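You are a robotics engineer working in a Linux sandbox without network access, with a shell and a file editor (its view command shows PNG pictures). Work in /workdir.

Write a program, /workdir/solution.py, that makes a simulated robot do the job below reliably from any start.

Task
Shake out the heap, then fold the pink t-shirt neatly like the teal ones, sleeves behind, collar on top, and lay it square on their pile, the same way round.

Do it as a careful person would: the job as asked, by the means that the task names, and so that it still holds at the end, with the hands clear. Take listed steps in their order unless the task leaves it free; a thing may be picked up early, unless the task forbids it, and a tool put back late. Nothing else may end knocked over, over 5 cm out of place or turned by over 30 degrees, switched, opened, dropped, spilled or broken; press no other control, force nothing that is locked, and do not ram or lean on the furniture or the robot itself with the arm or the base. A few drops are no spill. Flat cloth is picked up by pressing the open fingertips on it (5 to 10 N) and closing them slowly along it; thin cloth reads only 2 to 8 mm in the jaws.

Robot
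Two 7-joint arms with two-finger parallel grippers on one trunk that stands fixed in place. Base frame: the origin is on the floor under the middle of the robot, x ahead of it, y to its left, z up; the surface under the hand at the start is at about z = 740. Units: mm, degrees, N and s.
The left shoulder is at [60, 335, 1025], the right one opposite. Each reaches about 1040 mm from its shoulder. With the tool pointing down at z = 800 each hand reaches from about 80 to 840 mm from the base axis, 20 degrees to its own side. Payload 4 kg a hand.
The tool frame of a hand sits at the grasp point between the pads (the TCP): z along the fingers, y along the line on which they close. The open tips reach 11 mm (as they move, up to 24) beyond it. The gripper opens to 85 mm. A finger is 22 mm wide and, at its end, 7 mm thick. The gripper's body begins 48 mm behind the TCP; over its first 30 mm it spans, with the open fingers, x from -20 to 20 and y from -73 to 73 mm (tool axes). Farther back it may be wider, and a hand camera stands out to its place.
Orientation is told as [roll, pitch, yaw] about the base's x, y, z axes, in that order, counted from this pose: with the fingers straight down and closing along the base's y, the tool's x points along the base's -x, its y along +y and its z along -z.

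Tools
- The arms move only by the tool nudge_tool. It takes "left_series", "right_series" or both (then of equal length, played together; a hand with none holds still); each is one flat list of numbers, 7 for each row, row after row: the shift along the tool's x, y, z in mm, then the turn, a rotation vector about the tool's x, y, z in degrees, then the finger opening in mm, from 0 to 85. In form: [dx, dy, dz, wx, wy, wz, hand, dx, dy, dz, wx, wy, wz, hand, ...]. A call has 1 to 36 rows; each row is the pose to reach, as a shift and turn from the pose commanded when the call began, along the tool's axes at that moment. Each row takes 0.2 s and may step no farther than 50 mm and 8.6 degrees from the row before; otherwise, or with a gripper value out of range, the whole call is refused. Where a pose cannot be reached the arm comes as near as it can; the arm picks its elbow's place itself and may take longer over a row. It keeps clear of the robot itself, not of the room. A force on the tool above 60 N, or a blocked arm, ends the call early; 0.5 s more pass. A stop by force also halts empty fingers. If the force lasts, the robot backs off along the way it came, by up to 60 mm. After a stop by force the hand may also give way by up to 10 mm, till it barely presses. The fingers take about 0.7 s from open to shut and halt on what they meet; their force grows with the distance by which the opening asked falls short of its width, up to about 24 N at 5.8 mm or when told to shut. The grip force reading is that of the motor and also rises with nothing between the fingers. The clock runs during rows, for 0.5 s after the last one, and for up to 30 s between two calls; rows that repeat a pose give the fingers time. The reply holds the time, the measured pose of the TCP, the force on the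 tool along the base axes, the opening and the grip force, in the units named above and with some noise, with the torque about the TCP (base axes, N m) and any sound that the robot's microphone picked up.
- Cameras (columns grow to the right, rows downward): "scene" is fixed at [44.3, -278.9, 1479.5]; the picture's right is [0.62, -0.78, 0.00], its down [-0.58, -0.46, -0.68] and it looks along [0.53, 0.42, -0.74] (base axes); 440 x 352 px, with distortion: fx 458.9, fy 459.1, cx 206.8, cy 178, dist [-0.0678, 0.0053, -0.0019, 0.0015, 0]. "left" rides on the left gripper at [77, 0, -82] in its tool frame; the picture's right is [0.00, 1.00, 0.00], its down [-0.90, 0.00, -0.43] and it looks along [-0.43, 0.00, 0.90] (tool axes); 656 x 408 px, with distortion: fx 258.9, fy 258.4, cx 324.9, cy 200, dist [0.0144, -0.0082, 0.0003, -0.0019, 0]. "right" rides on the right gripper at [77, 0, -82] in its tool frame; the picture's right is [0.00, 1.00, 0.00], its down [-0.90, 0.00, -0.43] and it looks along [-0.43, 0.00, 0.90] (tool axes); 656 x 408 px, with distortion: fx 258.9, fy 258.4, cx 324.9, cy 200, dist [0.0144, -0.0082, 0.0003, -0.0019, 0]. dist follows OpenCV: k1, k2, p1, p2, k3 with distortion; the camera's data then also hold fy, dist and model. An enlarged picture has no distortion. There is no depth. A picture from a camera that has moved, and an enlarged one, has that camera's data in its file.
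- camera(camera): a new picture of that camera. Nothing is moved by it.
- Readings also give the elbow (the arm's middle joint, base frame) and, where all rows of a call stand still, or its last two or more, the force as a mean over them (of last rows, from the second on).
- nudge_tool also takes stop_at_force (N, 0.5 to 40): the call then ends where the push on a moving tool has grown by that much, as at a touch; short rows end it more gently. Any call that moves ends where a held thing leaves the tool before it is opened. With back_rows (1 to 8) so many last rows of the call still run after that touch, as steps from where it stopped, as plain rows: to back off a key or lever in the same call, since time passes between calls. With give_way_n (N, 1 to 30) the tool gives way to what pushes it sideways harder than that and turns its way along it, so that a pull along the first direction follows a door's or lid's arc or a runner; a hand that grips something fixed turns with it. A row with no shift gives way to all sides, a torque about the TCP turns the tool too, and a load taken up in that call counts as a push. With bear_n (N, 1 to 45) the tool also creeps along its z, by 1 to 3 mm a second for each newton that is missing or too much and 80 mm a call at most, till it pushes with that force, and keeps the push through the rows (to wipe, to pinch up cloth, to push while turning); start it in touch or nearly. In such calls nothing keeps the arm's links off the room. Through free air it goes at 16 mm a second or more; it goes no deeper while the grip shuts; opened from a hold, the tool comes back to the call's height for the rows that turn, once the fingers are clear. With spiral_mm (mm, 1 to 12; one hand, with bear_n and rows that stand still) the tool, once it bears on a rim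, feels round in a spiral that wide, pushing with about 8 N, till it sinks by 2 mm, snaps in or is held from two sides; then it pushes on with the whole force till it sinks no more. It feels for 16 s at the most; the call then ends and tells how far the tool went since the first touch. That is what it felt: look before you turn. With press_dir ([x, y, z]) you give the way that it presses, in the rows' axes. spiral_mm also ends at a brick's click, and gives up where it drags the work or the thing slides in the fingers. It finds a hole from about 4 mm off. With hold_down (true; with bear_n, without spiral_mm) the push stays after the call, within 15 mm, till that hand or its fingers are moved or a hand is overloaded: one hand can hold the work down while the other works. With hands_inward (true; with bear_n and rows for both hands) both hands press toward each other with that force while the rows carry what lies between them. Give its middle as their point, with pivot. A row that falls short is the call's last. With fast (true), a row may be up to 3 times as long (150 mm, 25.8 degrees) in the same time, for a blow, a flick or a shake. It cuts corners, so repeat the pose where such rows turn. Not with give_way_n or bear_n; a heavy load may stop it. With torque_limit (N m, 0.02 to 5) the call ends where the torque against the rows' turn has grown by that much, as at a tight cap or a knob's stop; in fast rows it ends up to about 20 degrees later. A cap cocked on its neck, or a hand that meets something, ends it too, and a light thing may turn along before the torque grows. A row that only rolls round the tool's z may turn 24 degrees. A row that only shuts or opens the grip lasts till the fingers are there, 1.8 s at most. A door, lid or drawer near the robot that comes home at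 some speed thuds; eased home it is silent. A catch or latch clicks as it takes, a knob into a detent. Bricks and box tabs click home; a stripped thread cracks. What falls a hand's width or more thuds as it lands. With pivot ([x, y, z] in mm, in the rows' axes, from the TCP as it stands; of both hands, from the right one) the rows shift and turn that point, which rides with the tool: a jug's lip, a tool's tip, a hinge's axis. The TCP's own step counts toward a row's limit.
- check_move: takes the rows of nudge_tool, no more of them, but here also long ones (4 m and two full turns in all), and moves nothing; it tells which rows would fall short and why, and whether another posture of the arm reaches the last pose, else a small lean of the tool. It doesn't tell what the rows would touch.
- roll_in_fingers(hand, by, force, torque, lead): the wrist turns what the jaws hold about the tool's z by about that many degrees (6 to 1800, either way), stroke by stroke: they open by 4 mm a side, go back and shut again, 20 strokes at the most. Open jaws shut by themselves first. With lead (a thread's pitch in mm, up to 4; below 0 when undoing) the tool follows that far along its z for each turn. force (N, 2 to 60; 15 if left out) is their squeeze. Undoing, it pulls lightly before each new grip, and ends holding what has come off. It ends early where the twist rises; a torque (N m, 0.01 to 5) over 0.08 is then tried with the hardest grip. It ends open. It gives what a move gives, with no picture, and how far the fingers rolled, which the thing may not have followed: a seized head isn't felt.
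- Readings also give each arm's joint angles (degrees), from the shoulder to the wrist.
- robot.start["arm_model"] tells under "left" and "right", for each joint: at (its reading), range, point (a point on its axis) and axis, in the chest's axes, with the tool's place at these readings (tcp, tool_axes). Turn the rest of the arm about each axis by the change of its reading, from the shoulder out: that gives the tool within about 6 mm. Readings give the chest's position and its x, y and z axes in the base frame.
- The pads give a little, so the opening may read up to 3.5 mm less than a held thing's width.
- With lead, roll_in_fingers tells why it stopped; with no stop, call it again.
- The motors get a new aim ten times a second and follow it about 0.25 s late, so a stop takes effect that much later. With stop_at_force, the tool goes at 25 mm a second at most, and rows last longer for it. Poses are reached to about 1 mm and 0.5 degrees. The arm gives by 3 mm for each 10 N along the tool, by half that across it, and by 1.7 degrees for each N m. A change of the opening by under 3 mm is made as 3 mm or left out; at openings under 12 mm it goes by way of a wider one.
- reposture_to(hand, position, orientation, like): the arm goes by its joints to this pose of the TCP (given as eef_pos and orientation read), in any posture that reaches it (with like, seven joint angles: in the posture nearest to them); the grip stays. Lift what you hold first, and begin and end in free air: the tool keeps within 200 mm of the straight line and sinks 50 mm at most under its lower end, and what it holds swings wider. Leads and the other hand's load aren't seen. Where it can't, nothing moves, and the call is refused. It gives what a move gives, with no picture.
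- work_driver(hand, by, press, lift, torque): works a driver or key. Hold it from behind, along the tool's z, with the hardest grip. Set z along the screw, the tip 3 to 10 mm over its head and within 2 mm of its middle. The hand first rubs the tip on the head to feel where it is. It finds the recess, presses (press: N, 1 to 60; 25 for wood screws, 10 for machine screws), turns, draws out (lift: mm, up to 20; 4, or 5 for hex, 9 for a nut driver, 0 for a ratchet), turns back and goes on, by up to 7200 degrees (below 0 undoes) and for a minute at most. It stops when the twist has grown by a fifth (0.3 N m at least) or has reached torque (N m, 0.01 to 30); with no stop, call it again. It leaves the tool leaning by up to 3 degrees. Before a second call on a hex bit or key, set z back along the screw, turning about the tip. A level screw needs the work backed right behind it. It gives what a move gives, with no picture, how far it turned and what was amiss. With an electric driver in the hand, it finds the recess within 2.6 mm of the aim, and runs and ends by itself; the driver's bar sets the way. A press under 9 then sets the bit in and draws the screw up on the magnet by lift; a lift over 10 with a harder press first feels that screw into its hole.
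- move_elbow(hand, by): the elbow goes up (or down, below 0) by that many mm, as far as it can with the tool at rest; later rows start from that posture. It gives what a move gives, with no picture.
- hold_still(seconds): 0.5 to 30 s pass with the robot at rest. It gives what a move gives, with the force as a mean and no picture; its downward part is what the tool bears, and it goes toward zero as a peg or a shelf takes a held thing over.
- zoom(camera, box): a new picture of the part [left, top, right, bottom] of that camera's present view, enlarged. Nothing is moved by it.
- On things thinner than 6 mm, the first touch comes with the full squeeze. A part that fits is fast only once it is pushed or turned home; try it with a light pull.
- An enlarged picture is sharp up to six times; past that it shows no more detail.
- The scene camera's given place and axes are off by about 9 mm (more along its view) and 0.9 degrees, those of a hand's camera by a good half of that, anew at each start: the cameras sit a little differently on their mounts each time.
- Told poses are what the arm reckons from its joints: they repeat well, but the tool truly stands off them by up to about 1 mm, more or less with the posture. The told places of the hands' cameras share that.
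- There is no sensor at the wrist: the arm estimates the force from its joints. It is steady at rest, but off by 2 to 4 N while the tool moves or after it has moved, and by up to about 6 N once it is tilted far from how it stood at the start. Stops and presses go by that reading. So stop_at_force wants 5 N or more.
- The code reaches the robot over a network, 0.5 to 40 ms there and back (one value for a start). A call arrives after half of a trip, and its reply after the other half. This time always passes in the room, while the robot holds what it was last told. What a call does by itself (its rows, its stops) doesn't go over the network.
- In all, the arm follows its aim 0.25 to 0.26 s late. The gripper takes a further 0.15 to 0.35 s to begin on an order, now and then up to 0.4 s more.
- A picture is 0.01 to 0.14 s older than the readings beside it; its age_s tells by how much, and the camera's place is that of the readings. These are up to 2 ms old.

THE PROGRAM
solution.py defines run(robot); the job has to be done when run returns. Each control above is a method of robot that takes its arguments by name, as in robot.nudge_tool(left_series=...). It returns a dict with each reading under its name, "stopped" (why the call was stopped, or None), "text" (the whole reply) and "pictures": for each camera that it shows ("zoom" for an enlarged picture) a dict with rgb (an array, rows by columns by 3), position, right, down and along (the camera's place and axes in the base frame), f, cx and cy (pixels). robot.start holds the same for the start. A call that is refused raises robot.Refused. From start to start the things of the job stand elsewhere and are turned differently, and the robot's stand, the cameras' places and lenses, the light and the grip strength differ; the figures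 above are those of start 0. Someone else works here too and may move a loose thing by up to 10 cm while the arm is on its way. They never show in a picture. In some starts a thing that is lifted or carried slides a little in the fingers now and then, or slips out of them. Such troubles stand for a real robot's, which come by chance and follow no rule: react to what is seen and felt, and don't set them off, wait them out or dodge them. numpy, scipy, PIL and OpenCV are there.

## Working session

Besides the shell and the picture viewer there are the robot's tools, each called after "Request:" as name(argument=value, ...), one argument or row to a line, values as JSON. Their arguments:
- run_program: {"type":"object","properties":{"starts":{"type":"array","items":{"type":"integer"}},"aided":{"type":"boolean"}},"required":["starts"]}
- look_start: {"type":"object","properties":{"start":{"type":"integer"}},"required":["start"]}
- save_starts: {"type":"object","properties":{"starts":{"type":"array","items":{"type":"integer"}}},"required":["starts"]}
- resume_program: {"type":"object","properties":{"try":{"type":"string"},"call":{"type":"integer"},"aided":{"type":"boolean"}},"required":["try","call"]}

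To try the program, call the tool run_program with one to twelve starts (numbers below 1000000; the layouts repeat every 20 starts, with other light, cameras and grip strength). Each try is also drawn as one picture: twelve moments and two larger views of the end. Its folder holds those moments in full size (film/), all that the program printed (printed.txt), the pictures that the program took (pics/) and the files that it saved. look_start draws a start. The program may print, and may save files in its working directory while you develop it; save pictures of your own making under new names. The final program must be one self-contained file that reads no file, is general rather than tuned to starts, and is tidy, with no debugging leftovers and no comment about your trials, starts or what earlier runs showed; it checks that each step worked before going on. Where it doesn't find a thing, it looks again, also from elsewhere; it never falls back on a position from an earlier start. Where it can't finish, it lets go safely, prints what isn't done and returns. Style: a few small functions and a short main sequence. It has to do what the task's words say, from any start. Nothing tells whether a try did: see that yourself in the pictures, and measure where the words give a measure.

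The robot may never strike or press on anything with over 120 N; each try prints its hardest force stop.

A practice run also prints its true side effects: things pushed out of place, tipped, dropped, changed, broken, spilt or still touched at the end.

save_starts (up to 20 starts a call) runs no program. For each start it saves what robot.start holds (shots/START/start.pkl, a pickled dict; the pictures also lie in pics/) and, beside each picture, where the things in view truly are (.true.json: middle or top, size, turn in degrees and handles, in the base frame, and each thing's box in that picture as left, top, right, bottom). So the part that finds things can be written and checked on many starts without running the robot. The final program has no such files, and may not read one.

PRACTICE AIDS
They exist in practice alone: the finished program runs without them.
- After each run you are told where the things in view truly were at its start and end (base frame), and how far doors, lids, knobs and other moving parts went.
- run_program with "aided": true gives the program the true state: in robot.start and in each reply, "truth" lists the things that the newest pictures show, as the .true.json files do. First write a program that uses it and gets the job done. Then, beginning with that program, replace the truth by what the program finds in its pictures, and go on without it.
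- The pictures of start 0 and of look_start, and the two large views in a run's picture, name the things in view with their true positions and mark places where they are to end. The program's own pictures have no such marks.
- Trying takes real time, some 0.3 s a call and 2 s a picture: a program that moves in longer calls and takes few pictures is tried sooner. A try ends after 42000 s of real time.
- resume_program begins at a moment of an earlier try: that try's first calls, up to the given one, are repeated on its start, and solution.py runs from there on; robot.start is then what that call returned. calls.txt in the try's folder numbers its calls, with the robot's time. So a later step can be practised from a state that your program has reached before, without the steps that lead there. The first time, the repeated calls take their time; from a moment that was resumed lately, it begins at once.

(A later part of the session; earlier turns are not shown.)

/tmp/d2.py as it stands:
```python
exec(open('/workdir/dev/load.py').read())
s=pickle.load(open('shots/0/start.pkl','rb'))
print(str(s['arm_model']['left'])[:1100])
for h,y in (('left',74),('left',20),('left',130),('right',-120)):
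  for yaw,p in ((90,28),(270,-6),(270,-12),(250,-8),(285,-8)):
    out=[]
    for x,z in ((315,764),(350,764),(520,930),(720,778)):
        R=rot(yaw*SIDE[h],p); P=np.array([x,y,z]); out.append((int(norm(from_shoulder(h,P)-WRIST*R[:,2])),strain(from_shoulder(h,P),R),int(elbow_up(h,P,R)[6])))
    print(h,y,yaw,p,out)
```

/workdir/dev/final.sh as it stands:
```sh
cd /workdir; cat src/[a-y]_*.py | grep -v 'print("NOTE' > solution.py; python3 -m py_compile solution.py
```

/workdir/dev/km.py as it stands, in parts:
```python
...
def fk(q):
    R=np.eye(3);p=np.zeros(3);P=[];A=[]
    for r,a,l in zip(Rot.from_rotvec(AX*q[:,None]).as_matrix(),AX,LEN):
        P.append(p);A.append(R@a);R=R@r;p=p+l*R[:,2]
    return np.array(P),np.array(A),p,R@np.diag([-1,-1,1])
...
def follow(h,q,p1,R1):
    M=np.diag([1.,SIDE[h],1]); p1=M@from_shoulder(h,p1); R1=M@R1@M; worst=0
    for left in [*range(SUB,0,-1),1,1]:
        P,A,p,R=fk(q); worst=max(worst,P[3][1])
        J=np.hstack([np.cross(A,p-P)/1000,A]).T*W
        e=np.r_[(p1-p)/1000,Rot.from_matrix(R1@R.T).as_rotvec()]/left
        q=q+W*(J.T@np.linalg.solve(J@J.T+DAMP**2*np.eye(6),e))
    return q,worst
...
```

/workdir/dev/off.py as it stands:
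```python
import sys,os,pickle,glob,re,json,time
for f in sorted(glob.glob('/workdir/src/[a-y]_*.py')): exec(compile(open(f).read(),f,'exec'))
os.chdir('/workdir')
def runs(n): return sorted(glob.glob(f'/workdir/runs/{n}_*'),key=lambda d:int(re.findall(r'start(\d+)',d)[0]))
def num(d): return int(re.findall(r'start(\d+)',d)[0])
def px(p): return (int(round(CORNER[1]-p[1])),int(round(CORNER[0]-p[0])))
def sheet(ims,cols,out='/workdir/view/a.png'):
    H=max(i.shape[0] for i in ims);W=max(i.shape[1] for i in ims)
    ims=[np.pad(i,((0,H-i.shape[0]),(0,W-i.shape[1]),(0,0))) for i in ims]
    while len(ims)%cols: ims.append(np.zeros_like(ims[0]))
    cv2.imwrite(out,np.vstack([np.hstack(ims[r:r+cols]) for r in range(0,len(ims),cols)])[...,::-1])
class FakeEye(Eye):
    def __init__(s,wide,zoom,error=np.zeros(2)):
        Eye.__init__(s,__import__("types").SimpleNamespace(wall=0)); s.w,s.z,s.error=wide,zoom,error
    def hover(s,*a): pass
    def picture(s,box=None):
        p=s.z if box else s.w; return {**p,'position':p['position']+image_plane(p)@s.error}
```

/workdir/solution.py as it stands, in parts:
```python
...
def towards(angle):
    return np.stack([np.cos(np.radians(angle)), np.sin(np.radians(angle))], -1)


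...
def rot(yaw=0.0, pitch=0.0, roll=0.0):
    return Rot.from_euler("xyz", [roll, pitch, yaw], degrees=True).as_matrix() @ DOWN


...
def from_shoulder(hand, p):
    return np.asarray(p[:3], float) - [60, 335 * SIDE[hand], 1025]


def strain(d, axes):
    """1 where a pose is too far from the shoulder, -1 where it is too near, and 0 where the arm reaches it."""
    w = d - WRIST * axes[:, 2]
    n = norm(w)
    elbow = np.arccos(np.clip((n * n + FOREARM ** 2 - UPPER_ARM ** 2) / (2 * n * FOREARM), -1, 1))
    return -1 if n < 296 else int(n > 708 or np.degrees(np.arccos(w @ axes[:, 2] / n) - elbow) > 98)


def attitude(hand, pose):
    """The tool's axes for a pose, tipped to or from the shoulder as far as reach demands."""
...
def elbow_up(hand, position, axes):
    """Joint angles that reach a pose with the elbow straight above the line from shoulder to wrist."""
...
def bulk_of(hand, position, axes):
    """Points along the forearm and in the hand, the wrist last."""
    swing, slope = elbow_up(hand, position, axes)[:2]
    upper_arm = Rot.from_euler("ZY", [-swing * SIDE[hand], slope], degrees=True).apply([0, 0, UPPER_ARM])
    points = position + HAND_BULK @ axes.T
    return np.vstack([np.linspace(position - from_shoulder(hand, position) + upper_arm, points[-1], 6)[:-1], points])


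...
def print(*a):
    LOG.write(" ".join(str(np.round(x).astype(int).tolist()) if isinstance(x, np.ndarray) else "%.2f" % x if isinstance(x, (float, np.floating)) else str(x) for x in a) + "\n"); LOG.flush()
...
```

```bash
cd /workdir; cat src/b_see.py src/c_shape.py
```

```text
# ---------------------------------------------------------------- seeing

CORNER = np.array([980.0, 680.0])
GRID = np.stack(np.meshgrid(np.arange(CORNER[0], 150, -1), np.arange(CORNER[1], -600, -1), indexing="ij"), -1).astype(np.float32)
OVERVIEW = np.array([400.0, 0.0])
SHADED_RIM = (11, 8)  # of the teal shirts' length and width, too dark for their colour mask


def project(pic, xy, z):
    d = np.concatenate([xy, np.full_like(xy[..., :1], z)], -1) - np.float32(pic["position"])
    x, y, depth = (d @ np.float32(pic[k]) for k in ("right", "down", "along"))
    x, y = x / np.maximum(depth, 1), y / np.maximum(depth, 1)
    k1, k2, p1, p2, _ = pic.get("dist", np.zeros(5))
    r = np.minimum(x * x + y * y, 3)
    s = 1 + k1 * r + k2 * r * r
    u = pic["f"] * (x * s + 2 * p1 * x * y + p2 * (r + 2 * x * x)) + pic["cx"]
    v = pic.get("fy", pic["f"]) * (y * s + p1 * (r + 2 * y * y) + 2 * p2 * x * y) + pic["cy"]
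    return np.float32(u), np.float32(v)


def from_above(pic, z):
    """The picture laid on the level z, at 1 mm a pixel, with GRID as its places."""
    return cv2.remap(pic["rgb"], *project(pic, GRID, z), cv2.INTER_LINEAR)


def sample(image, xy):
    xy = np.asarray(xy)
    values = ndimage.map_coordinates(image, (CORNER - xy.reshape(-1, 2)).T, order=1, mode="nearest", output=np.float32)
    return values.reshape(xy.shape[:-1])


def window(image, centre, half):
    i, j = np.round(CORNER - centre).astype(int)
    return image[max(i - half, 0):i + half + 1, max(j - half, 0):j + half + 1]


def blurred(image, sigma):
    return cv2.GaussianBlur(image.astype(np.float32), (0, 0), sigma)


def opened(mask, size):
    disc = cv2.getStructuringElement(cv2.MORPH_ELLIPSE, (size, size))
    return cv2.morphologyEx(mask.astype(np.uint8), cv2.MORPH_OPEN, disc) > 0


def largest(mask):
    n, labels, stats, _ = cv2.connectedComponentsWithStats(mask.astype(np.uint8))
    return labels == 1 + np.argmax(stats[1:, 4]) if n > 1 else mask


def depth_in(mask):
    """For each place, how far it lies inside the mask; below zero outside."""
    inside, outside = (cv2.distanceTransform(m.astype(np.uint8), cv2.DIST_L2, 5) for m in (mask, ~mask))
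    return np.minimum(inside, 999) - np.minimum(outside, 999)


def outline_of(mask):
    contour = max(cv2.findContours(mask.astype(np.uint8), cv2.RETR_EXTERNAL, cv2.CHAIN_APPROX_NONE)[0], key=len)
    return CORNER - contour[:, 0, ::-1]


def colours(rgb, wood_tone=None):
    """Masks of the colours that matter, judged against the tone of the table's wood, and that tone."""
    c = np.log(blurred(rgb, 1.2) + 3)
    tone = np.stack([c[..., 0] - c[..., 1], c[..., 2] - c[..., 1], c[..., 1]], -1)
    if wood_tone is None:
        wood_tone = np.median(tone[(tone[..., 0] > 0.1) & (tone[..., 1] < -0.15) & (rgb.max(-1) > 40)], 0)
    red, blue, light = np.moveaxis(tone - wood_tone, -1, 0)
    return dict(wood=(abs(red) < 0.17) & (abs(blue + 0.04) < 0.23) & (light > -1.1),
                pink=(red > -0.03) & (blue > 0.22) & (light > -1.6),
                purple=(red > -0.2) & (blue > 0.72) & (light > -2.2),
                green=(red < -0.3) & (blue < 0.2) & (light > -1.5),
                teal=(red < -0.52) & (abs(blue - 0.33) < 0.15) & (light > -0.6)), wood_tone


def displacement(first, second, centre, half, reach, z):
    """How much farther the second picture sees the things round `centre` than the first does."""
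    a, b = (cv2.cvtColor(from_above(p, z), cv2.COLOR_RGB2GRAY) for p in (first, second))
    match = cv2.matchTemplate(window(b, centre, half + reach), window(a, centre, half), cv2.TM_CCOEFF_NORMED)
    return reach - np.array(np.unravel_index(match.argmax(), match.shape))


def image_plane(pic):
    return np.array([pic["right"], pic["down"]]).T


class Cloth:
    """A shirt as seen from above."""

    def __init__(self, rgb, mask, masks):
        self.mask = mask
        self.motif = largest(opened(masks["purple"], 5) & mask)
        self.face_up = self.motif.sum() > 300
        self.area, self.centre = mask.sum(), GRID[mask].mean(0, dtype=float)
        self.light = np.log(rgb.mean(-1, dtype=np.float32) + 3)
        self.depth = depth_in(mask)
        self.outline = outline_of(mask)


class Eye:
    """The left hand's camera, and what it has learnt about the free room on the table."""

    def __init__(self, arms):
        self.arms, self.error, self.near_edge = arms, np.zeros(2), 320
        self.taken = np.zeros((2, *GRID.shape[:2]), bool)
        self.table = self.room = self.headroom = self.pile_shows = None

    def hover(self, spot, yaw=180):
        park(self.arms, HANDS if self.arms.pose["left"][2] < 1000 else ["right"])
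        spot = np.clip(spot, [380, -160], [660, 500])
        self.arms.place("left", **at(spot + 41 * towards(yaw), 1245, yaw=yaw, pitch=22, roll=0))
        self.arms.go({"left": dict(grip=85)})

    def picture(self, box=None):
        robot = self.arms.robot
        pic = robot.zoom(camera="left", box=box)["pictures"]["zoom"] if box else robot.camera(camera="left")["pictures"]["left"]
        return {**pic, "position": pic["position"] + image_plane(pic) @ self.error}

    def calibrate(self):
        """Finds the shift of the camera on its mount that makes two views, a quarter turn apart, agree."""
        views = []
        for yaw in (90, 180):
            self.hover(OVERVIEW + [40, 0], yaw)
            views.append(self.picture([160, 20, 490, 300]))
        seen = displacement(*views, np.array(views[0]["position"][:2]), 130, 28, TABLE)
        if abs(seen).max() < 28:
            self.error = np.linalg.solve((image_plane(views[0]) - image_plane(views[1]))[:2], seen)

    def survey(self, spot):
        """Takes a wide picture and renews the maps of the distance to any thing (room) and to tall things (headroom)."""
        self.hover(spot)
        wide = self.picture()
        in_view = {**wide, "rgb": np.full_like(wide["rgb"], 255)}
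        in_view["rgb"][250:] = 0
        masks, tone = colours(from_above(wide, TABLE))
        hull = cv2.convexHull(cv2.findNonZero(opened(masks["wood"], 41).astype(np.uint8)))
        self.table = cv2.fillConvexPoly(np.zeros(GRID.shape[:2], np.uint8), hull, 1) > 0
        self.near_edge, self.arms.wall = np.minimum((self.near_edge, self.arms.wall), GRID[self.table].min(0)).astype(int)
        for level, z in enumerate((TABLE, TALLEST)):
            masks = colours(from_above(wide, z), tone)[0]
            things = opened(~opened(masks["wood"], 9), 15)
            if z == TALLEST:
                things &= (depth_in(self.taken[0]) > -12) & (depth_in(opened(masks["teal"], 31)) < -75)
                self.pile_shows = window(opened(masks["teal"], 23), spot, 230).any()
            seen = (from_above(in_view, z)[..., 0] == 255) & (depth_in(self.shirt_in(masks)) < -12)
            self.taken[level] = np.where(seen, things, self.taken[level])
        beyond_near_edge = GRID[..., 0] > GRID[self.table][:, 0].min() + 50
        self.room, self.headroom = (depth_in(~(taken & beyond_near_edge)) for taken in (self.taken.any(0), self.taken[1]))
        return wide, tone

    def shirt_in(self, masks):
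        pink = largest(opened((masks["pink"] | masks["purple"]) & self.table, 5))
        leaf = opened(masks["green"], 5) & (depth_in(pink) > -15)
        return ndimage.binary_fill_holes(pink | leaf)

    def pile_in(self, masks):
        return ndimage.binary_fill_holes(largest(opened(masks["teal"] & self.table, 7)))

    def find(self, pick, spot, z):
        """What `pick` makes of the colours at the level z, seen from above `spot` first and from elsewhere if need be."""
        spots = [spot, OVERVIEW, OVERVIEW + [0, 330], OVERVIEW + [0, -160], OVERVIEW + [200, 150]]
        for attempt in range(8):
            wide, tone = self.survey(spots[0])
            mask = pick(colours(from_above(wide, z), tone)[0])
            if mask.sum() < 9000:
                spots = spots[1:] or [OVERVIEW]
            elif abs(GRID[mask][:, 1].mean() - spots[0][1]) > 130 and attempt < 7:
                spots.insert(0, np.array([spots[0][0], GRID[mask][:, 1].mean()]))
            else:
                u, v = project(wide, outline_of(mask), z)
                box = np.clip([u.min() - 14, v.min() - 14, u.max() + 14, v.max() + 14], 0, [655, 407] * 2)
                rgb = from_above(self.picture([int(b) for b in box]), z)
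                masks = colours(rgb, tone)[0]
                return Cloth(rgb, pick(masks), masks)
        raise Setback("a shirt is not in sight")

    def shirt(self, spot=OVERVIEW, z=TABLE + 5):
        return self.find(self.shirt_in, spot, z)

    def pile(self, spot):
        return self.find(self.pile_in, spot, PILE_TOP - 14)


# ---------------------------------------------------------------- reading the shirt's shape

# Half of the flat shirt's outline, as (distance from the hem, distance from the middle line).
PATTERN = dict(hem=[(0, 0), (0, 150)], side=[(12, 162), (245, 162)], sleeve=[(390, 148), (374, 190), (335, 240)],
               shoulder=[(391, 145), (410, 98), (430, 62)], neck=[(433, 44), (424, 25), (422, 0)])
BODY = ("hem", "side", "shoulder", "neck")
SLEEVE_TIP = np.array([328, 245])


class Frame:
    """Places on the table, counted from an origin: first along `turn`, then to the left of it."""

    def __init__(self, origin, turn):
        self.origin, self.turn = np.asarray(origin, float), wrapped(turn)
        self.ahead, self.left = towards(turn), towards(turn + 90)

    def __call__(self, points):
        return self.origin + np.asarray(points, float) @ [self.ahead, self.left]

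    def local(self, places):
        return (places - self.origin) @ np.transpose([self.ahead, self.left])


def mirrored(points):
    return np.array([(ahead, side * left, *rest) for ahead, left, *rest in points for side in (-1, 1)])


def pattern(*names):
    """Points along the named parts of the pattern, on both sides."""
    lines = [line for name in names for line in zip(PATTERN[name], PATTERN[name][1:])]
    return mirrored(np.concatenate([np.linspace(a, b, int(norm(np.subtract(a, b)) / 12) + 2) for a, b in lines]))


def fit_outline(depth, points, guesses, softnesses=(40, 10)):
    """The frame that lays the points best on an outline, and their mean misfit from 0 to 1."""
    def misfit(v, soft):
        d = sample(depth, Frame(v[:2], v[2])(points))
        return d / np.hypot(d, soft)

    def slopes(v, soft):
        return np.stack([(misfit(v + s, soft) - misfit(v - s, soft)) / (2 * s.sum()) for s in np.diag([1.5, 1.5, 0.4])], 1)

    fits = []
    for guess in guesses:
        v = [*guess.origin, guess.turn]
        for soft in softnesses:
            fit = least_squares(misfit, v, slopes, x_scale=(4, 4, 1), args=(soft,), max_nfev=25)
            v = fit.x
        fits.append((Frame(v[:2], v[2]), 2 * fit.cost / len(points)))
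    return min(fits, key=lambda f: f[1])


def frame_by_collar(cloth):
    """The shirt's frame, from the hem's middle toward the collar, if collar and shoulders show in the outline."""
    points, line = pattern("neck", "neck", "shoulder"), cloth.outline
    guesses = []
    for neck, a, b in zip(line[::6], np.roll(line, 120, 0)[::6], np.roll(line, -120, 0)[::6]):
        guesses += [Frame(neck - 422 * towards(turn), turn) for turn in heading(a - b) + np.array([-90, 90])]
    guesses = [g for g in guesses if sample(cloth.depth, g([(340, 0)])) > 40]
    guesses.sort(key=lambda g: np.minimum(abs(sample(cloth.depth, g(points))), 25).mean())
    frame, misfit = fit_outline(cloth.depth, points, guesses[:8] or [Frame(cloth.centre, 0)], (15, 6))
    return frame if misfit < 0.2 else None


def frame_by_body(cloth):
    """The shirt's frame, if most of its outline is that of the flat shirt."""
    guesses = [Frame(cloth.centre - 225 * towards(turn), turn) for turn in range(0, 360, 30)]
    frame, misfit = fit_outline(cloth.depth, pattern(*BODY), guesses)
    return frame if misfit < 0.3 and cloth.area > 125000 else None


def frame_by_hem(cloth, hem):
    """The shirt's frame, roughly, if its whole length lies spread behind the hem."""
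    ahead = unit(left_of(hem[0][0] - hem[1][0]))
    frame = Frame((hem[0][0] + hem[1][0]) / 2, heading(ahead * (ahead @ (cloth.centre - hem[0][0]))))
    body = frame.local(GRID[cloth.mask][::9])
    if cloth.area > 92000 and body[:, 0].max() > 385:
        lower, upper = (body[abs(body[:, 0] - along) < 30, 1].mean() for along in (50, 190))
        return Frame(frame((0, lower)), frame.turn + heading((140, upper - lower)) / 2)


def to_edge(cloth, start, direction):
    return np.argmax(sample(cloth.depth, start + np.arange(500)[:, None] * direction) < 0)


def sleeve_tip(cloth, frame, side):
    """How far along the shirt a sleeve stands out most, and how far out that is."""
    outline = frame.local(cloth.outline) * [1, side]
    outline = outline[abs(outline[:, 0] - 315) < 30]
    return np.array([outline[outline[:, 1] > outline[:, 1].max() - 5, 0].mean(), outline[:, 1].max()])


def ready_to_fold(cloth, frame, slack):
    """Whether the shirt lies flat on its face, collar toward the robot and sleeves out."""
    droop = max(norm(sleeve_tip(cloth, frame, side) - SLEEVE_TIP) for side in (-1, 1))
    return (not cloth.face_up and abs(frame.turn) > 148 and droop < min(22 + 5 * slack, 60)
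            and abs(sample(cloth.depth, frame(pattern(*BODY)))).max() < min(9 + slack, 15))


def box_of(cloth, turn):
    """The rectangle round a folded shirt: a frame at its middle, within 45 degrees of `turn`, and its length and width."""
    body = GRID[cloth.mask][::5]
    boxes = [(frame, np.percentile(frame.local(body), (1.5, 98.5), axis=0))
             for frame in (Frame(cloth.centre, turn + t) for t in np.arange(-45, 45, 0.5))]
    frame = min(boxes, key=lambda box: np.prod(box[1][1] - box[1][0]))[0]
    low, high = np.percentile(frame.local(body), (0.2, 99.8), axis=0)
    return Frame(frame((low + high) / 2), frame.turn), high - low


def sticking_out(cloth, box, size):
    """How far any part stands out from the sides or from the fold of a folded shirt."""
    along, left = box.local(cloth.outline).T
    edges = [side * left[(side * left > size[1] / 4) & (abs(along) < size[0] / 2 - 15)] for side in (-1, 1)]
    edges.append(-along[(along < -size[0] / 4) & (abs(left) < size[1] / 2 - 15)])
    return max(edge.max() - np.median(edge) for edge in edges)


def tips_of(cloth):
    """The corners of the outline, as (place, outward direction, bluntness)."""
    blunt = sample(blurred(cloth.mask, 16), cloth.outline)
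    corners = (blunt == ndimage.minimum_filter1d(blunt, 51, mode="wrap")) & (blunt <= max(0.45, blunt.min()))
    body = GRID[cloth.mask]
    return [(p, unit(p - body[norm(body - p, axis=1) < 40].mean(0)), b) for p, b in zip(cloth.outline[corners], blunt[corners])]


def stitched(cloth, p, q):
    """How much of the edge from p to q has the hem's line of stitches just inside it."""
    inward = unit(left_of(p - q))
    inward *= np.sign(inward @ (cloth.centre - p))
    line = np.linspace(p, q, 250)[20:-20]
    bulge = ndimage.gaussian_filter1d(sample(cloth.depth, line), 6)
    band = sample(cloth.light, line[:, None] + (np.arange(7, 26) - bulge[:, None])[..., None] * inward)
    band = ndimage.gaussian_filter(band, (7, 0.8))
    ridge = (np.minimum(band[:, :-8], band[:, 8:]) - band[:, 4:-4]).max(1)
    return np.mean(ridge > 0.075) if abs(bulge).max() < 40 else -1


def find_hem(cloth, doubt):
    """The two corners between which the hem shows best, as a long, stitched edge with square ends; else None."""
    def score(a, b):
        edge = a[0] - b[0]
        square = min(a[1] @ unit(edge), -b[1] @ unit(edge))
        return 8 * stitched(cloth, a[0], b[0]) + min(norm(edge), 310) / 80 + 1.4 * square - 12 * max(a[2], b[2]) - 3.3

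    pairs = [(a, b) for a, b in itertools.combinations(tips_of(cloth), 2) if 185 < norm(a[0] - b[0]) < 345]
    best = max(pairs, key=lambda pair: score(*pair), default=None)
    return best if best and score(*best) > -doubt else None
```

```bash
cd /workdir; cat src/z_debug.py; cat dev/km.py; cat dev/d4.py; cat dev/mk.sh; cat dev/ed.py
```

```text
import time, pickle
LOG = open("log.txt", "w")
def print(*a):
    LOG.write(" ".join(str(np.round(x).astype(int).tolist()) if isinstance(x, np.ndarray) else "%.2f" % x if isinstance(x, (float, np.floating)) else str(x) for x in a) + "\n"); LOG.flush()
ints = lambda v: [int(round(x)) for x in v]


class Spy:
    def __init__(self, robot):
        self.r, self.start, self.Refused, self.clock, self.n = robot, robot.start, robot.Refused, robot.start["clock"], 0
        self.truth, self.pics, self.things = None, {}, {}
        self.note(robot.start)

    def note(self, r):
        for t in r.get("truth", []):
            self.things[t["name"] + (str(int(t["centre"][2] > 770)) if "teal" in t["name"] else "")] = t
            if t["name"].startswith("pink"): self.truth = t

    def __getattr__(self, name):
        def call(**k):
            t0 = time.time(); self.n += 1
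            try:
                r = getattr(self.r, name)(**k)
            except self.Refused as e:
                print("  #%d" % self.n, name, "REFUSED", str(e)[:200]); self.n -= 1; raise
            self.note(r)
            if name in ("camera", "zoom"): self.pics[name] = list(r["pictures"].values())[0]
            hs = [h for h in HANDS if h + "_series" in k or k.get("hand") == h]
            odd = [l[:170] for l in r["text"].split("\n") if "reach" in l or "sound" in l or "hear" in l]
            if hs:
                print("  #%d" % self.n, name[:3], "t%.0f+%.1f" % (r["clock"], r["clock"] - self.clock), "real%.0f" % (time.time() - t0), ("STOP " + r["stopped"][:110]) if r["stopped"] else "", *odd,
                      *["%s%s w%.1f F%s e%d q7=%d" % (h[0], ints(r[h + "_eef_pos"]), r[h + "_gripper_width"], ints(r[h + "_ft_force"]), r[h + "_elbow"][1], r[h + "_joint angles"][6]) for h in hs])
            self.clock = r.get("clock", self.clock)
            return r
        return call


NLOOK = [0]
_find = Eye.find
def find(self, pick, spot, z):
    c = _find(self, pick, spot, z); spy = self.arms.robot; NLOOK[0] += 1; t = spy.truth
    pickle.dump(dict(wide=spy.pics["camera"], zoom=spy.pics["zoom"], error=self.error, truth=t, things=spy.things, z=z, pile=pick == self.pile_in,
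                     taken=np.packbits(self.taken)), open("look%d.pkl" % NLOOK[0], "wb"))
    fix = lambda p: {**p, "position": p["position"] + image_plane(p) @ self.error}
    im, zm = from_above(fix(spy.pics["camera"]), z), from_above(fix(spy.pics["zoom"]), z)
    im = np.where(zm.min(-1, keepdims=True) > 12, zm, im)
    im = np.clip(im * (160 / np.median(im[c.mask].max(-1))), 0, 255).astype(np.uint8)
    im[abs(self.room) < 1.1] = (255, 0, 0)
    if t and spy.start.get("truth"):
        for k, p in enumerate(t["own_corners"] + [t["neck"]]):
            cv2.putText(im, "HhSsN"[k], (int(CORNER[1] - p[1]) - 7, int(CORNER[0] - p[0]) + 7), 0, 0.6, (255, 255, 0), 1)
        cv2.putText(im, "%.2f" % t["lies_open"], (400, 160), 0, 1.0, (255, 255, 0), 2)
        print("LOOK", NLOOK[0], "area", c.area // 1000, "motif", c.motif.sum(), "open", t["lies_open"], [ints(p) for p in t["own_corners"] + [t["neck"]]], [ints(p[:2]) for p in t["corners"]], t["top_z"])
    else:
        print("LOOK", NLOOK[0], "area", c.area // 1000, "motif", c.motif.sum())
    SHOWN[:] = [im]; show([])
    return c
Eye.find = find
_take = take_hold
NHOLD, LIMIT = [0], 28
class Enough(Exception): pass
def take_hold(*a):
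    NHOLD[0] += 1
    if NHOLD[0] > LIMIT: raise Enough
    h = _take(*a); print("HOLD", h); return h
_shake = shake_between_hands
def shake_between_hands(*a):
    w = _shake(*a); print("WIDTH x", w[0]); return w
SHOWN = []
def show(marks):
    im = SHOWN[0]
    for p, n in marks:
        a, b = (tuple(int(v) for v in (CORNER - q)[::-1]) for q in (p, p + 46 * n))
        cv2.line(im, a, b, (0, 255, 255), 3); cv2.circle(im, a, 5, (0, 255, 255), -1)
    cv2.imwrite("look%d.png" % NLOOK[0], im[100:760, 100:1120, ::-1])
_scoop = scoop
def scoop(arms, grips, *a, **k):
    print("SCOOP", *[x for h, g in grips.items() for x in (h, g[0], int(heading(g[1])), ints(g[2:]))])
    if SHOWN: show([g[:2] for g in grips.values()])
    return _scoop(arms, grips, *a, **k)
_with = with_stances
def with_stances(eye, grips, *a):
    try:
        return _with(eye, grips, *a)
    except NoRoom:
        print("NOTE noroom", *[g[0] for g in grips.values()]); raise
_pluck = pluck
def pluck(arms, p):
    print("NOTE pluck", p); _pluck(arms, p)
_brush = brush
def brush(arms, eye, a, b):
    print("NOTE br" + ("C" if abs((b - a)[0]) > abs((b - a)[1]) else "L" if b[1] > a[1] else "R") + "    ", a, b)
    show([(a, (b - a) / 46)]); _brush(arms, eye, a, b)
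NPEEK = [0]
def peek(arms):
    NPEEK[0] += 1
    ims = [cv2.resize(arms.robot.zoom(camera=h, box=[190, 130, 470, 340])["pictures"]["zoom"]["rgb"], (360, 270)) for h in HANDS]
    im = np.hstack(ims); cv2.imwrite("peek%d.png" % NPEEK[0], np.clip(im * (200 / np.percentile(im, 97)), 0, 255).astype(np.uint8)[..., ::-1])
def glance(arms):
    cv2.imwrite("glance%d.png" % NPEEK[0], arms.robot.camera(camera="scene")["pictures"]["scene"]["rgb"][..., ::-1])
_run = run
def run(robot):
    try:
        _run(Spy(robot))
    except Enough:
        print("NOTE enough")
    except Exception:
        import traceback; print(traceback.format_exc())
exec(open('/workdir/dev/dry.py').read())
AX=np.array([[0,0,-1],[0,1,0],[0,0,1],[0,1,0],[0,0,1],[0,1,0],[0,0,1.]]); LEN=[0,UPPER_ARM,0,FOREARM,0,WRIST,0]
def fk(q):
    R=np.eye(3);p=np.zeros(3);P=[];A=[]
    for r,a,l in zip(Rot.from_rotvec(AX*q[:,None]).as_matrix(),AX,LEN):
        P.append(p);A.append(R@a);R=R@r;p=p+l*R[:,2]
    return np.array(P),np.array(A),p,R@np.diag([-1,-1,1])
W=np.ones(7); DAMP=0.01; SUB=10
def follow(h,q,p1,R1):
    M=np.diag([1.,SIDE[h],1]); p1=M@from_shoulder(h,p1); R1=M@R1@M; worst=0
    for left in [*range(SUB,0,-1),1,1]:
        P,A,p,R=fk(q); worst=max(worst,P[3][1])
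        J=np.hstack([np.cross(A,p-P)/1000,A]).T*W
        e=np.r_[(p1-p)/1000,Rot.from_matrix(R1@R.T).as_rotvec()]/left
        q=q+W*(J.T@np.linalg.solve(J@J.T+DAMP**2*np.eye(6),e))
    return q,worst
class Kin(Dry):
    def upd(s,h,q):
        s.r[h+'_joint angles']=np.degrees(q).tolist(); s.r[h+'_elbow']=(fk(q)[0][3]*[1,SIDE[h],1]+[60,335*SIDE[h],1025]).tolist()
    def reposture_to(s,hand,position,orientation,like):
        s.upd(hand,np.radians(like)); return Dry.reposture_to(s,hand,position,orientation,like)
    def nudge_tool(s,**k):
        for h in HANDS:
            if h+'_series' not in k: continue
            p0,R0=np.array(s.r[h+'_eef_pos']),rot(*s.r[h+'_orientation'][::-1]); q=np.radians(s.r[h+'_joint angles'])
            rows=np.array(k[h+'_series']).reshape(-1,7)
            if k.get('stop_at_force'): rows=rows[:1]*.2
            for r in rows: q,w=follow(h,q,p0+R0@r[:3],R0@Rot.from_rotvec(r[3:6],degrees=True).as_matrix())
            s.upd(h,q)
        k.pop('bear_n',0); r=Dry.nudge_tool(s,**k)
        if 'right_series' in k: s.trace.append((np.array(r['right_eef_pos']),r['right_elbow'][1],r['right_joint angles']))
        return r
Kin.trace=[]
if __name__=='__main__':
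    r=Kin(['runs/035_start40/look1.pkl']); arms=Arms(r); arms.wall=-2000
    def tell(t): print(t,*[np.round(arms.read[h+k]).astype(int).tolist() for h in HANDS for k in ('_joint angles','_elbow')])
    grips = dict(left=(np.array([629., -72]), towards(-50), 30, -12), right=(np.array([489., -223]), towards(-50), -140, 30))
    paths = {h: scoop_path(*grip, 46, TABLE + 8, 0) for h, grip in grips.items()}
    approach(arms, {h: path[0] for h, path in paths.items()}); tell("approach")
    arms.go({h: {**path[0], "z": TABLE + 125} for h, path in paths.items()}, step=120); tell("865")
    arms.go({h: {**path[0], "z": path[0]["z"] + 15} for h, path in paths.items()}, *[dict(zip(paths, keys)) for keys in zip(*paths.values())]); tell("scoop")
    (start, turn, width), middle, height = span(arms), np.array([520, -20]), 1200
    keys = [{h: dict(z=855 - 25 * SIDE[h] * np.sin(np.radians(turn))) for h in HANDS},
            abreast(arms, start * 0.8 + middle * 0.2, 930, turn * 0.55, width * 0.97), abreast(arms, middle, height, 0, width * 0.97, 50)]
    for row in arms.route(keys, 100):
        arms.go({h: dict(zip(POSE, p)) for h, (p, _) in row.items()}, step=140); tell("row")
exec(open('/workdir/dev/dry.py').read())
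class Out(Exception): pass
d,a0,a1=f'/workdir/runs/{sys.argv[1]}_start{sys.argv[2]}',int(sys.argv[3]),int(sys.argv[4])
_t=take_hold
def take_hold(*a):
    h=_t(*a); print('   =',h); return h
_sc=scoop
def scoop(a,g,*x,**k):
    print(a1-len(a.robot.files)," ".join(f"{h} {np.round(v[0]).astype(int).tolist()} {int(heading(v[1]))} {[round(v[2]),v[3]]}" for h,v in g.items()),end=''); _sc(a,g,*x,**k)
_f=Eye.find
def find(s,*a):
    if not s.arms.robot.files: raise Out
    return _f(s,*a)
Eye.find=find
_n=Dry.nudge_tool
Dry.nudge_tool=lambda s,bear_n=None,**k:_n(s,**k)
r=Dry([f'{d}/look{k}.pkl' for k in [1,*range(a0,a1+1)]]); a=Arms(r); e=Eye(a); e.error=r.L['error']; e.pile(OVERVIEW)
try: shake_out(a,e); print('FLAT')
except (Out,Setback): print()
cd /workdir; cat src/[a-z]_*.py > solution.py; python3 -m py_compile solution.py
def sub(f,*pairs):
    f='/workdir/src/'+f; s=open(f).read()
    for a,b in pairs:
        assert a in s,(f,a); s=s.replace(a,b)
    open(f,'w').write(s)
def cut(f,a,b,new):
    f='/workdir/src/'+f; s=open(f).read(); i=s.index(a); j=s.index(b) if b else len(s); open(f,'w').write(s[:i]+new+s[j:])
```

```bash
cd /workdir; cat dev/km2.py; cat dev/dry.py; cat dev/d1.py dev/d2.py dev/d3.py; nproc; ls runs | tail -30
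```

```text
__name__='x'
exec(open('/workdir/dev/km.py').read())
obs=[[eval(x) for x in re.findall(r'\[.*?\]',l)] for l in open('runs/039_start108/log.txt') if l.startswith('NOTE') and 'tuck' not in l]
tuck=[[eval(x) for x in re.findall(r'\[.*?\]',l)] for l in open('runs/039_start108/log.txt') if 'tuck' in l][0]
def trial(second):
    r=Kin(['runs/035_start40/look1.pkl']); arms=Arms(r); arms.wall=-2000; out=[]; o=obs[10*second:]
    def tell(t): out.append([arms.read[h+'_joint angles'] for h in HANDS])
    grips = dict(left=(np.array([629., -72]), towards(-50), 30, -12), right=(np.array([489., -223]), towards(-50), -140, 30))
    paths = {h: scoop_path(*grip, 46, TABLE + 8, 0) for h, grip in grips.items()}
    approach(arms, {h: path[0] for h, path in paths.items()}); r.upd('left',np.radians(o[0][0])); r.upd('right',np.radians(o[0][2])); arms.read=r.reply(); tell("approach")
    arms.go({h: {**path[0], "z": TABLE + 125} for h, path in paths.items()}, step=120); tell("865")
    arms.go({h: {**path[0], "z": path[0]["z"] + 15} for h, path in paths.items()}, *[dict(zip(paths, keys)) for keys in zip(*paths.values())]); tell("scoop")
    if not second: r.upd('right',np.radians(tuck[2]))
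    (start, turn, width), middle, height = span(arms), np.array([520, -20]), 1200
    keys = [{h: dict(z=855 - 25 * SIDE[h] * np.sin(np.radians(turn))) for h in HANDS},
            abreast(arms, start * 0.8 + middle * 0.2, 930, turn * 0.55, width * 0.97), abreast(arms, middle, height, 0, width * 0.97, 50)]
    for row in arms.route(keys, 100):
        arms.go({h: dict(zip(POSE, p)) for h, (p, _) in row.items()}, step=140); tell("row")
    return out
O=np.array([[o[0],o[2]] for o in obs])
for SUB in (1,2,10):
 for DAMP in (.01,.1):
  for w in (1,.7,.5,.3):
    W=np.array([1,1,1,1,w,w,w]); D=np.array(trial(0)+trial(1))-O
    print(SUB,DAMP,w,'left',np.sqrt((D[:,0]**2).mean()).round(1),'right',np.sqrt((D[:,1]**2).mean(1)).round().astype(int))
exec(open('/workdir/dev/load.py').read())
class Dry:
    class Refused(Exception): pass
    def __init__(s,files,verbose=False):
        s.start=pickle.load(open('/workdir/shots/0/start.pkl','rb')); s.r={k:v for k,v in s.start.items() if k!='pictures'}; s.files=list(files); s.L=pickle.load(open(s.files[0],'rb')); s.v=verbose; s.truth=s.L['truth']; s.worst={}
    def reply(s): return {**s.r,'stopped':None,'text':''}
    def check(s,h,p,R):
        Q=elbow_up(h,p,R); n=norm(from_shoulder(h,p)-WRIST*R[:,2])
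        if abs(Q[6])>163 or abs(Q[5])>108 or not 290<n<712: print('   !!',h,p.round(),'n',int(n),np.round(Q).astype(int))
    def set(s,h,p,R):
        s.r[h+'_eef_pos']=list(p); s.r[h+'_orientation']=list(Rot.from_matrix(R@DOWN).as_euler('xyz',degrees=True))
    def reposture_to(s,hand,position,orientation,like):
        R=rot(*orientation[::-1]); s.set(hand,position,R); s.check(hand,np.array(position),R); return s.reply()
    def nudge_tool(s,fast=False,stop_at_force=None,**k):
        for h in HANDS:
            if h+'_series' not in k: continue
            rows=np.array(k[h+'_series']).reshape(-1,7); assert len(rows)<=36
            if stop_at_force: rows=np.array([rows[0]*[.2,.2,.2,0,0,0,1]])
            p0,R0=np.array(s.r[h+'_eef_pos']),rot(*s.r[h+'_orientation'][::-1]); pp,RR=p0,R0
            for r in rows:
                p,R=p0+R0@r[:3],R0@Rot.from_rotvec(r[3:6],degrees=True).as_matrix()
                assert norm(p-pp)<=(150 if fast else 50) and angle_between(R,RR)<=(25.8 if fast else 8.6),(p,pp); pp,RR=p,R; s.check(h,p,R)
            s.set(h,p,R); s.r[h+'_gripper_width']=max(3,rows[-1][6])
            if s.v: print('  ',h,len(rows),p.round(),np.round(s.r[h+'_orientation']))
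        return {**s.reply(),'stopped':'force'} if stop_at_force else s.reply()
    def hold_still(s,**k): return s.reply()
    def move_elbow(s,**k): return s.reply()
    def camera(s,camera):
        if s.files: s.L=pickle.load(open(s.files.pop(0),'rb'))
        return {'pictures':{'left':s.L['wide']}}
    def zoom(s,camera,box): return {'pictures':{'zoom':s.L['zoom']}}
Eye.calibrate=lambda s:None
def _find(s,pick,spot,z):
    wide,tone=s.survey(spot); rgb=from_above(s.picture([0,0,1,1]),z); masks=colours(rgb,tone)[0]; return Cloth(rgb,pick(masks),masks)
Eye.find=_find
peek=lambda a:None
glance=lambda a:None
exec(open('/workdir/dev/dry.py').read())
exec(open('/workdir/dev/layouts.py').read().split("if __name__")[0])
import time
_sc=scoop
def scoop(a,g,*x,**k):
    if len(x)==1: print("   ",[(h,np.round(v[0]).astype(int).tolist(),round(v[2]),v[3]) for h,v in g.items()])
    _sc(a,g,*x,**k)
def setup(f):
    r=Dry([f]); a=Arms(r); e=Eye(a); e.error=r.L['error']; return r,a,e,e.shirt()
for d,k in (('018_start13',7),('018_start13',6),('018_start5',7),('018_start14',7),('018_start14',6),('018_start5',6)):
    r,a,e,c=setup(f'runs/{d}/look{k}.pkl'); f=frame_by_body(c)
    print(d,k,f.origin.round(),round(f.turn),[ready_to_fold(c,f,s) for s in range(5)])
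    for side in (1,-1):
        try:
            t0=time.time(); fold_side(a,e,c,f,side,np.full(2,94.5),18); print('  ok',round(time.time()-t0,1))
        except Setback as w: print('  ',side,w)
    fold_in_half(a,c,f)
for s,T in L.items():
    P=T['teal1']
    G=Frame(P['centre'][:2],wrapped(P['yaw']+90)); print(s); carry_packet(a,Frame((640,-30),0),222,TABLE,G,PILE_TOP); carry_packet(a,G,222,PILE_TOP,Frame((540,-100),12),TABLE)
exec(open('/workdir/dev/dry.py').read())
import time
class Out(Exception): pass
_t=take_hold
def take_hold(*a):
    t0=time.time(); h=_t(*a); print(h[:2]+('(%.0fs)'%(time.time()-t0) if time.time()-t0>3 else ''),end=' '); return h
_pl=pluck
def pluck(*a): print('PLUCK',end=' '); _pl(*a)
_f=Eye.find
def find(s,*a):
    if not s.arms.robot.files: raise Out
    return _f(s,*a)
Eye.find=find
_n=Dry.nudge_tool
Dry.nudge_tool=lambda s,bear_n=None,**k:_n(s,**k)
for d in runs(sys.argv[1]):
    fs=[f'{d}/look{k}.pkl' for k in range(1,40) if os.path.exists(f'{d}/look{k}.pkl')]
    fs=[f for f in fs if not pickle.load(open(f,'rb')).get('pile')]
    r=Dry(fs); a=Arms(r); e=Eye(a); e.error=r.L['error']; print(num(d),end=': ')
    try: shake_out(a,e); print('FLAT')
    except Out: print()
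exec(open('/workdir/dev/dry.py').read())
import re,time
class Got(Exception): pass
def scoop(a,g,*x,**k): raise Got(" ".join(f"{h} {np.round(v[0]).astype(int).tolist()} {int(heading(v[1]))} {[round(v[2]),v[3]]}" for h,v in g.items()))
for run in sys.argv[1:]:
  for d in runs(run):
    L=open(d+'/log.txt').read().split('\n'); k=0
    for i,l in enumerate(L):
        if m:=re.match(r'LOOK (\d+) area (\d+)',l): k=int(m[1]); ar=int(m[2])
        if l.startswith('NOTE sides') and ar>100 and L[i+1].startswith('SCOOP'):
            r=Dry([f'{d}/look{j}.pkl' for j in (1,2,k-1,k)]); a=Arms(r); e=Eye(a); e.error=r.L['error']; e.pile(OVERVIEW); e.shirt(); c=e.shirt(); f=frame_by_body(c)
            if not f: continue
            c,f,st=check_sides(e,f,[1],190,4); t0=time.time()
            try: fold_side(a,e,c,f,-1,np.full(2,90.),18)
            except (Got,Setback) as g:
                old=re.findall(r'\] -?\d+ (\[.*?\])',L[i+1]); new=re.findall(r'\] -?\d+ (\[.*?\])',str(g))
                if not new or abs(np.array([eval(x) for x in old])-[eval(x) for x in new]).max()>3: print(run,num(d),k,L[i+1],'\n     ->',g,round(time.time()-t0,1))
2
034_start31
034_start32
034_start38
034_start39
035_start40
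035_start41
035_start42
035_start49
035_start50
035_start51
035_start52
035_start53
035_start54
035_start55
035_start56
035_start57
037_start49
038_start100
038_start101
038_start103
038_start104
038_start105
038_start106
038_start107
038_start108
038_start109
038_start111
038_start118
038_start119
039_start108
```

```bash
cd /workdir; for s in 118 108 109 107 103; do echo == $s; cat runs/038_start$s/printed.txt | cut -c1-220; tail -2 runs/038_start$s/calls.txt | cut -c1-200; done; for d in runs/038_start*; do echo $d $(wc -l < $d/calls.txt); done; cat dev/rb.py; cat dev/pv.py; cat dev/lk.py; cat dev/seq.py
```

```text
== 118
Setback: the shirt is not folded neatly
While shaking out: stopped in row 5 (right hand): the arm was blocked (upper arm on something outside); the commanded pose is now the measured one
Setback: the shirt is not folded neatly
While shaking out: the jaws closed on nothing
While folding: the jaws closed on nothing
While folding: the jaws closed on nothing
While folding: the jaws closed on nothing
While folding: the jaws closed on nothing
While folding: the jaws closed on nothing
Setback: the jaws keep missing the shirt
While folding: the jaws closed on nothing
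Done: the shirt lies folded on the pile.
1140 2870.7 s camera
1141 2871.4 s zoom
== 108
While shaking out: stopped in row 4 (right hand): the arm was blocked; the commanded pose is now the measured one
While letting go: the shirt slipped from a hand
Setback: a side did not fold straight
Done: the shirt lies folded on the pile.
401 1068.2 s camera
402 1068.8 s zoom
== 109
Setback: the shirt would not lie flat
While shaking out: the jaws closed on nothing
Done: the shirt lies folded on the pile.
967 2382.4 s camera
968 2383.1 s zoom
== 107
Setback: the shirt is not folded neatly
Done: the shirt lies folded on the pile.
607 1488.6 s camera
608 1489.2 s zoom
== 103
While shaking out: the jaws closed on nothing
Done: the shirt lies folded on the pile.
356 915.2 s camera
357 915.9 s zoom
runs/038_start100 254
runs/038_start101 191
runs/038_start103 357
runs/038_start104 226
runs/038_start105 219
runs/038_start106 496
runs/038_start107 608
runs/038_start108 402
runs/038_start109 968
runs/038_start111 209
runs/038_start118 1141
runs/038_start119 258
# rebuilds look files from the pictures of an unaided run
exec(open('/workdir/dev/load.py').read())
exec(open('/workdir/dev/layouts.py').read().split("if __name__")[0])
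from multiprocessing import Pool
def rd(f):
    p=json.load(open(f[:-4]+'.json')); p={k:np.array(v) if isinstance(v,list) else v for k,v in p.items()}; p['rgb']=cv2.imread(f)[...,::-1].copy(); return p
def one(d):
    fs=sorted(glob.glob(d+'/pics/*.png'),key=lambda f:int(os.path.basename(f).split('_')[0]))[3:]
    views=[rd(f) for f in fs[:2]]
    seen=displacement(*views,np.array(views[0]["position"][:2]),130,28,TABLE); err=np.linalg.solve((image_plane(views[0])-image_plane(views[1]))[:2],seen)
    k=0; out=[]; e=FakeEye(None,None,err)
    for a,b in zip(fs[2:],fs[3:]):
        if not (a.endswith('left.png') and b.endswith('zoom.png')): continue
        k+=1; e.w,e.z=rd(a),rd(b); wide,tone=e.survey(OVERVIEW); zp=e.picture(1)
        m=colours(from_above(zp,776),tone)[0]; sh=e.shirt_in(m); pile=bool(e.pile_in(m).sum()>sh.sum()); P=np.array(L[num(d)%20]['teal1']['centre'][:2])
        on=pile or norm(GRID[sh].mean(0)-P)<70; z=776 if pile else 800 if on else 745
        rgb=from_above(zp,z); m=colours(rgb,tone)[0]; c=Cloth(rgb,(e.pile_in if pile else e.shirt_in)(m),m)
        pickle.dump(dict(wide=e.w,zoom=e.z,error=err,truth=None,things={'teal1':L[num(d)%20]['teal1']},z=z,pile=pile,taken=np.packbits(e.taken)),open(f'{d}/look{k}.pkl','wb'))
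        im=from_above(wide,z); im=np.where(rgb.min(-1,keepdims=True)>12,rgb,im); im=np.clip(im*(160/np.median(im[c.mask].max(-1))),0,255).astype(np.uint8); im[abs(e.room)<1.1]=(255,0,0)
        cv2.imwrite(f'{d}/look{k}.png',im[100:760,100:1120,::-1])
        out.append(f"{k}({os.path.basename(a).split('_')[0]}):{'T' if pile else '@' if on else ''}{c.area//1000}{'u' if c.face_up else ''}")
    open(d+'/log.txt','a').close()
    return f"{num(d)}: wall {e.arms.wall} "+' '.join(out)
with Pool(4) as p: print('\n'.join(p.map(one,runs(sys.argv[1]))))
# pv.py RUN start:look ... : packets upright
exec(open('/workdir/dev/load.py').read())
ims=[]; S=float(os.environ.get('S',1.15))
for a in sys.argv[2:]:
    s,k=map(int,a.split(':')); c=load(f'/workdir/runs/{sys.argv[1]}_start{s}',k); top=[v for n,v in c.things.items() if n.endswith('1')]
    on=top and norm(c.centre-top[0]['centre'][:2])<80
    f=Frame(top[0]['centre'][:2],top[0]['yaw']+90) if on else box_of(c,0)[0]; g=np.stack(np.meshgrid(np.arange(150,-150,-S),np.arange(150,-150,-S),indexing='ij'),-1)
    b=bright(c); im=np.stack([sample(b[...,i],f(g)) for i in range(3)],-1).astype(np.uint8).copy()
    P=lambda a,l:(int((150-l)/S),int((150-a)/S))
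    if on: cv2.rectangle(im,P(114.5,94.5),P(-114.5,-94.5),(255,255,0),1)
    cv2.putText(im,a,(2,14),0,.5,(255,255,255),1); ims.append(im)
sheet(ims,int(os.environ.get('N',6)))
import sys,cv2,numpy as np
run=sys.argv[1]; ims=[]
for a in sys.argv[2:]:
    s,k=a.split(':'); im=cv2.imread(f'/workdir/runs/{run}_start{s}/look{k}.png')[80:640,300:880]; im=cv2.resize(im,None,fx=.7,fy=.7,interpolation=cv2.INTER_AREA); cv2.putText(im,a,(2,12),0,.45,(255,255,255),1); ims.append(im)
per=min(4,len(ims))
while len(ims)%per: ims.append(np.zeros_like(ims[0]))
cv2.imwrite('/workdir/view/a.png',np.vstack([np.hstack(ims[i:i+per]) for i in range(0,len(ims),per)]))
# seq.py RUN starts first last scale
import sys,glob,re,cv2,numpy as np,os
run,starts,a,b,sc=sys.argv[1],sys.argv[2].split(','),int(sys.argv[3]),int(sys.argv[4]),float(sys.argv[5])
per=int(sys.argv[6]) if len(sys.argv)>6 else b-a+1
ims=[]
for s in starts:
    d=f'/workdir/runs/{run}_start{s}'; lab={}; k=0
    for l in open(d+'/log.txt'):
        if m:=re.match(r'LOOK (\d+)',l): k=int(m[1]); lab[k]=''
        elif l.startswith('HOLD'): lab[k]+=l[5:7]
        elif l.startswith('While'): lab[k]+='!'
    for k in range(a,b+1):
        f=f'{d}/look{k}.png'
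        im=cv2.imread(f)[50:660,300:980] if os.path.exists(f) else np.zeros((610,680,3),np.uint8)
        im=cv2.resize(im,None,fx=sc,fy=sc,interpolation=cv2.INTER_AREA); cv2.putText(im,f'{s}:{k} {lab.get(k,"")}',(2,12),0,.45,(255,255,255),1); ims.append(im)
while len(ims)%per: ims.append(np.zeros_like(ims[0]))
cv2.imwrite('/workdir/view/a.png',np.vstack([np.hstack(ims[i:i+per]) for i in range(0,len(ims),per)]))
```

```bash
cd /workdir; sh dev/final.sh; md5sum solution.py; cat dev/load.py; cat > dev/sw.py <<'E'
__name__='x'
exec(open('/workdir/dev/km.py').read())
W=np.array([1,1,1,1,.7,.7,.7]); DAMP=.1; SUB=2
rng=np.random.default_rng(0); out=[]
while len(out)<2500:
    p=np.array([rng.uniform(340,760),rng.uniform(-330,120),764.]); yaw=rng.uniform(-320,40); pitch=rng.choice(range(-42,43,6))
    R=rot(yaw,pitch)
    if any(strain(from_shoulder('right',p)*k,R) for k in (.98,1.008)): continue
    Q=elbow_up('right',p,R)
    if abs(Q[6])>145: continue
    top=np.array([*p[:2],930,yaw,pitch,0]); q=np.radians(elbow_up('right',top,attitude('right',top))); worst=-1e9
    for z in (865,820,779,764,764,855,930):
        pose=np.array([*p[:2],z,yaw,pitch,0]); q,w=follow('right',q,pose[:3],attitude('right',pose)); worst=max(worst,fk(q)[0][3][1])
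    ahead,inward=Q[5]*towards(Q[4]); swing=max(-inward,0)*180/max(ahead+28,8)
    out.append([*p[:2],yaw,pitch,bulk_of('right',p,R)[0][1],bulk_of('right',p+[0,0,165],R)[0][1],swing,-335-worst,ahead,inward])
o=np.array(out); np.save('/tmp/sw.npy',o)
for name,col in (('low',4),('high',5)):
    pred=o[:,col]-o[:,6]
    for wall in (-500,-550,-599):
        bad=o[:,7]<wall+75; rej=pred<wall+85
        print(name,wall,'bad',bad.sum(),'rej',rej.sum(),'missed',(bad&~rej).sum(), 'worst kept',o[~rej,7].min().round())
E
python3 dev/sw.py
```

```text
d6e4e496bdbf55a70d0613e0576f74da  solution.py
exec(open('/workdir/dev/off.py').read())
def load(d,k):
    L=pickle.load(open(f'{d}/look{k}.pkl','rb')); e=FakeEye(L['wide'],L['zoom'],L['error'])
    wide,tone=e.survey(OVERVIEW); rgb=from_above(e.picture(1),L['z']); masks=colours(rgb,tone)[0]
    c=Cloth(rgb,(e.pile_in if L.get('pile') else e.shirt_in)(masks),masks); c.rgb=rgb; c.truth=L['truth']; c.eye=e; c.things=L['things']; return c
def crop(c,im,half=270):
    return window(im,c.centre,half)
def bright(c): return np.clip(c.rgb*(190/np.median(c.rgb[c.mask].max(-1))),0,255).astype(np.uint8)
def looks(run):
    for d in runs(run):
        for k in range(1,60):
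            if os.path.exists(f'{d}/look{k}.pkl'): yield d,k
def cache(run):
    D={}
    for d,k in looks(run):
        c=load(d,k)
        D[run,num(d),k]=dict(rgb=cv2.imencode('.jpg',bright(c),[cv2.IMWRITE_JPEG_QUALITY,97])[1],**{n:np.packbits(getattr(c,n)) for n in ('mask','motif','leaf')},truth=c.truth)
    pickle.dump(D,open(f'/workdir/dev/d{run}.pkl','wb'))
def cached(*rs):
    for r in rs:
        for key,e in pickle.load(open(f'/workdir/dev/d{r}.pkl','rb')).items():
            sh=GRID.shape[:2]; un=lambda b:np.unpackbits(b)[:sh[0]*sh[1]].reshape(sh)>0
            rgb=cv2.imdecode(e['rgb'],1); c=Cloth(rgb,un(e['mask']),dict(purple=un(e['motif']),green=un(e['leaf']))); c.rgb=rgb; c.truth=e['truth']; yield key,c
low -500 bad 70 rej 229 missed 1 worst kept -437.0
low -550 bad 20 rej 140 missed 0 worst kept -437.0
low -599 bad 7 rej 85 missed 0 worst kept -479.0
high -500 bad 70 rej 242 missed 1 worst kept -437.0
high -550 bad 20 rej 137 missed 0 worst kept -437.0
high -599 bad 7 rej 72 missed 0 worst kept -472.0
```

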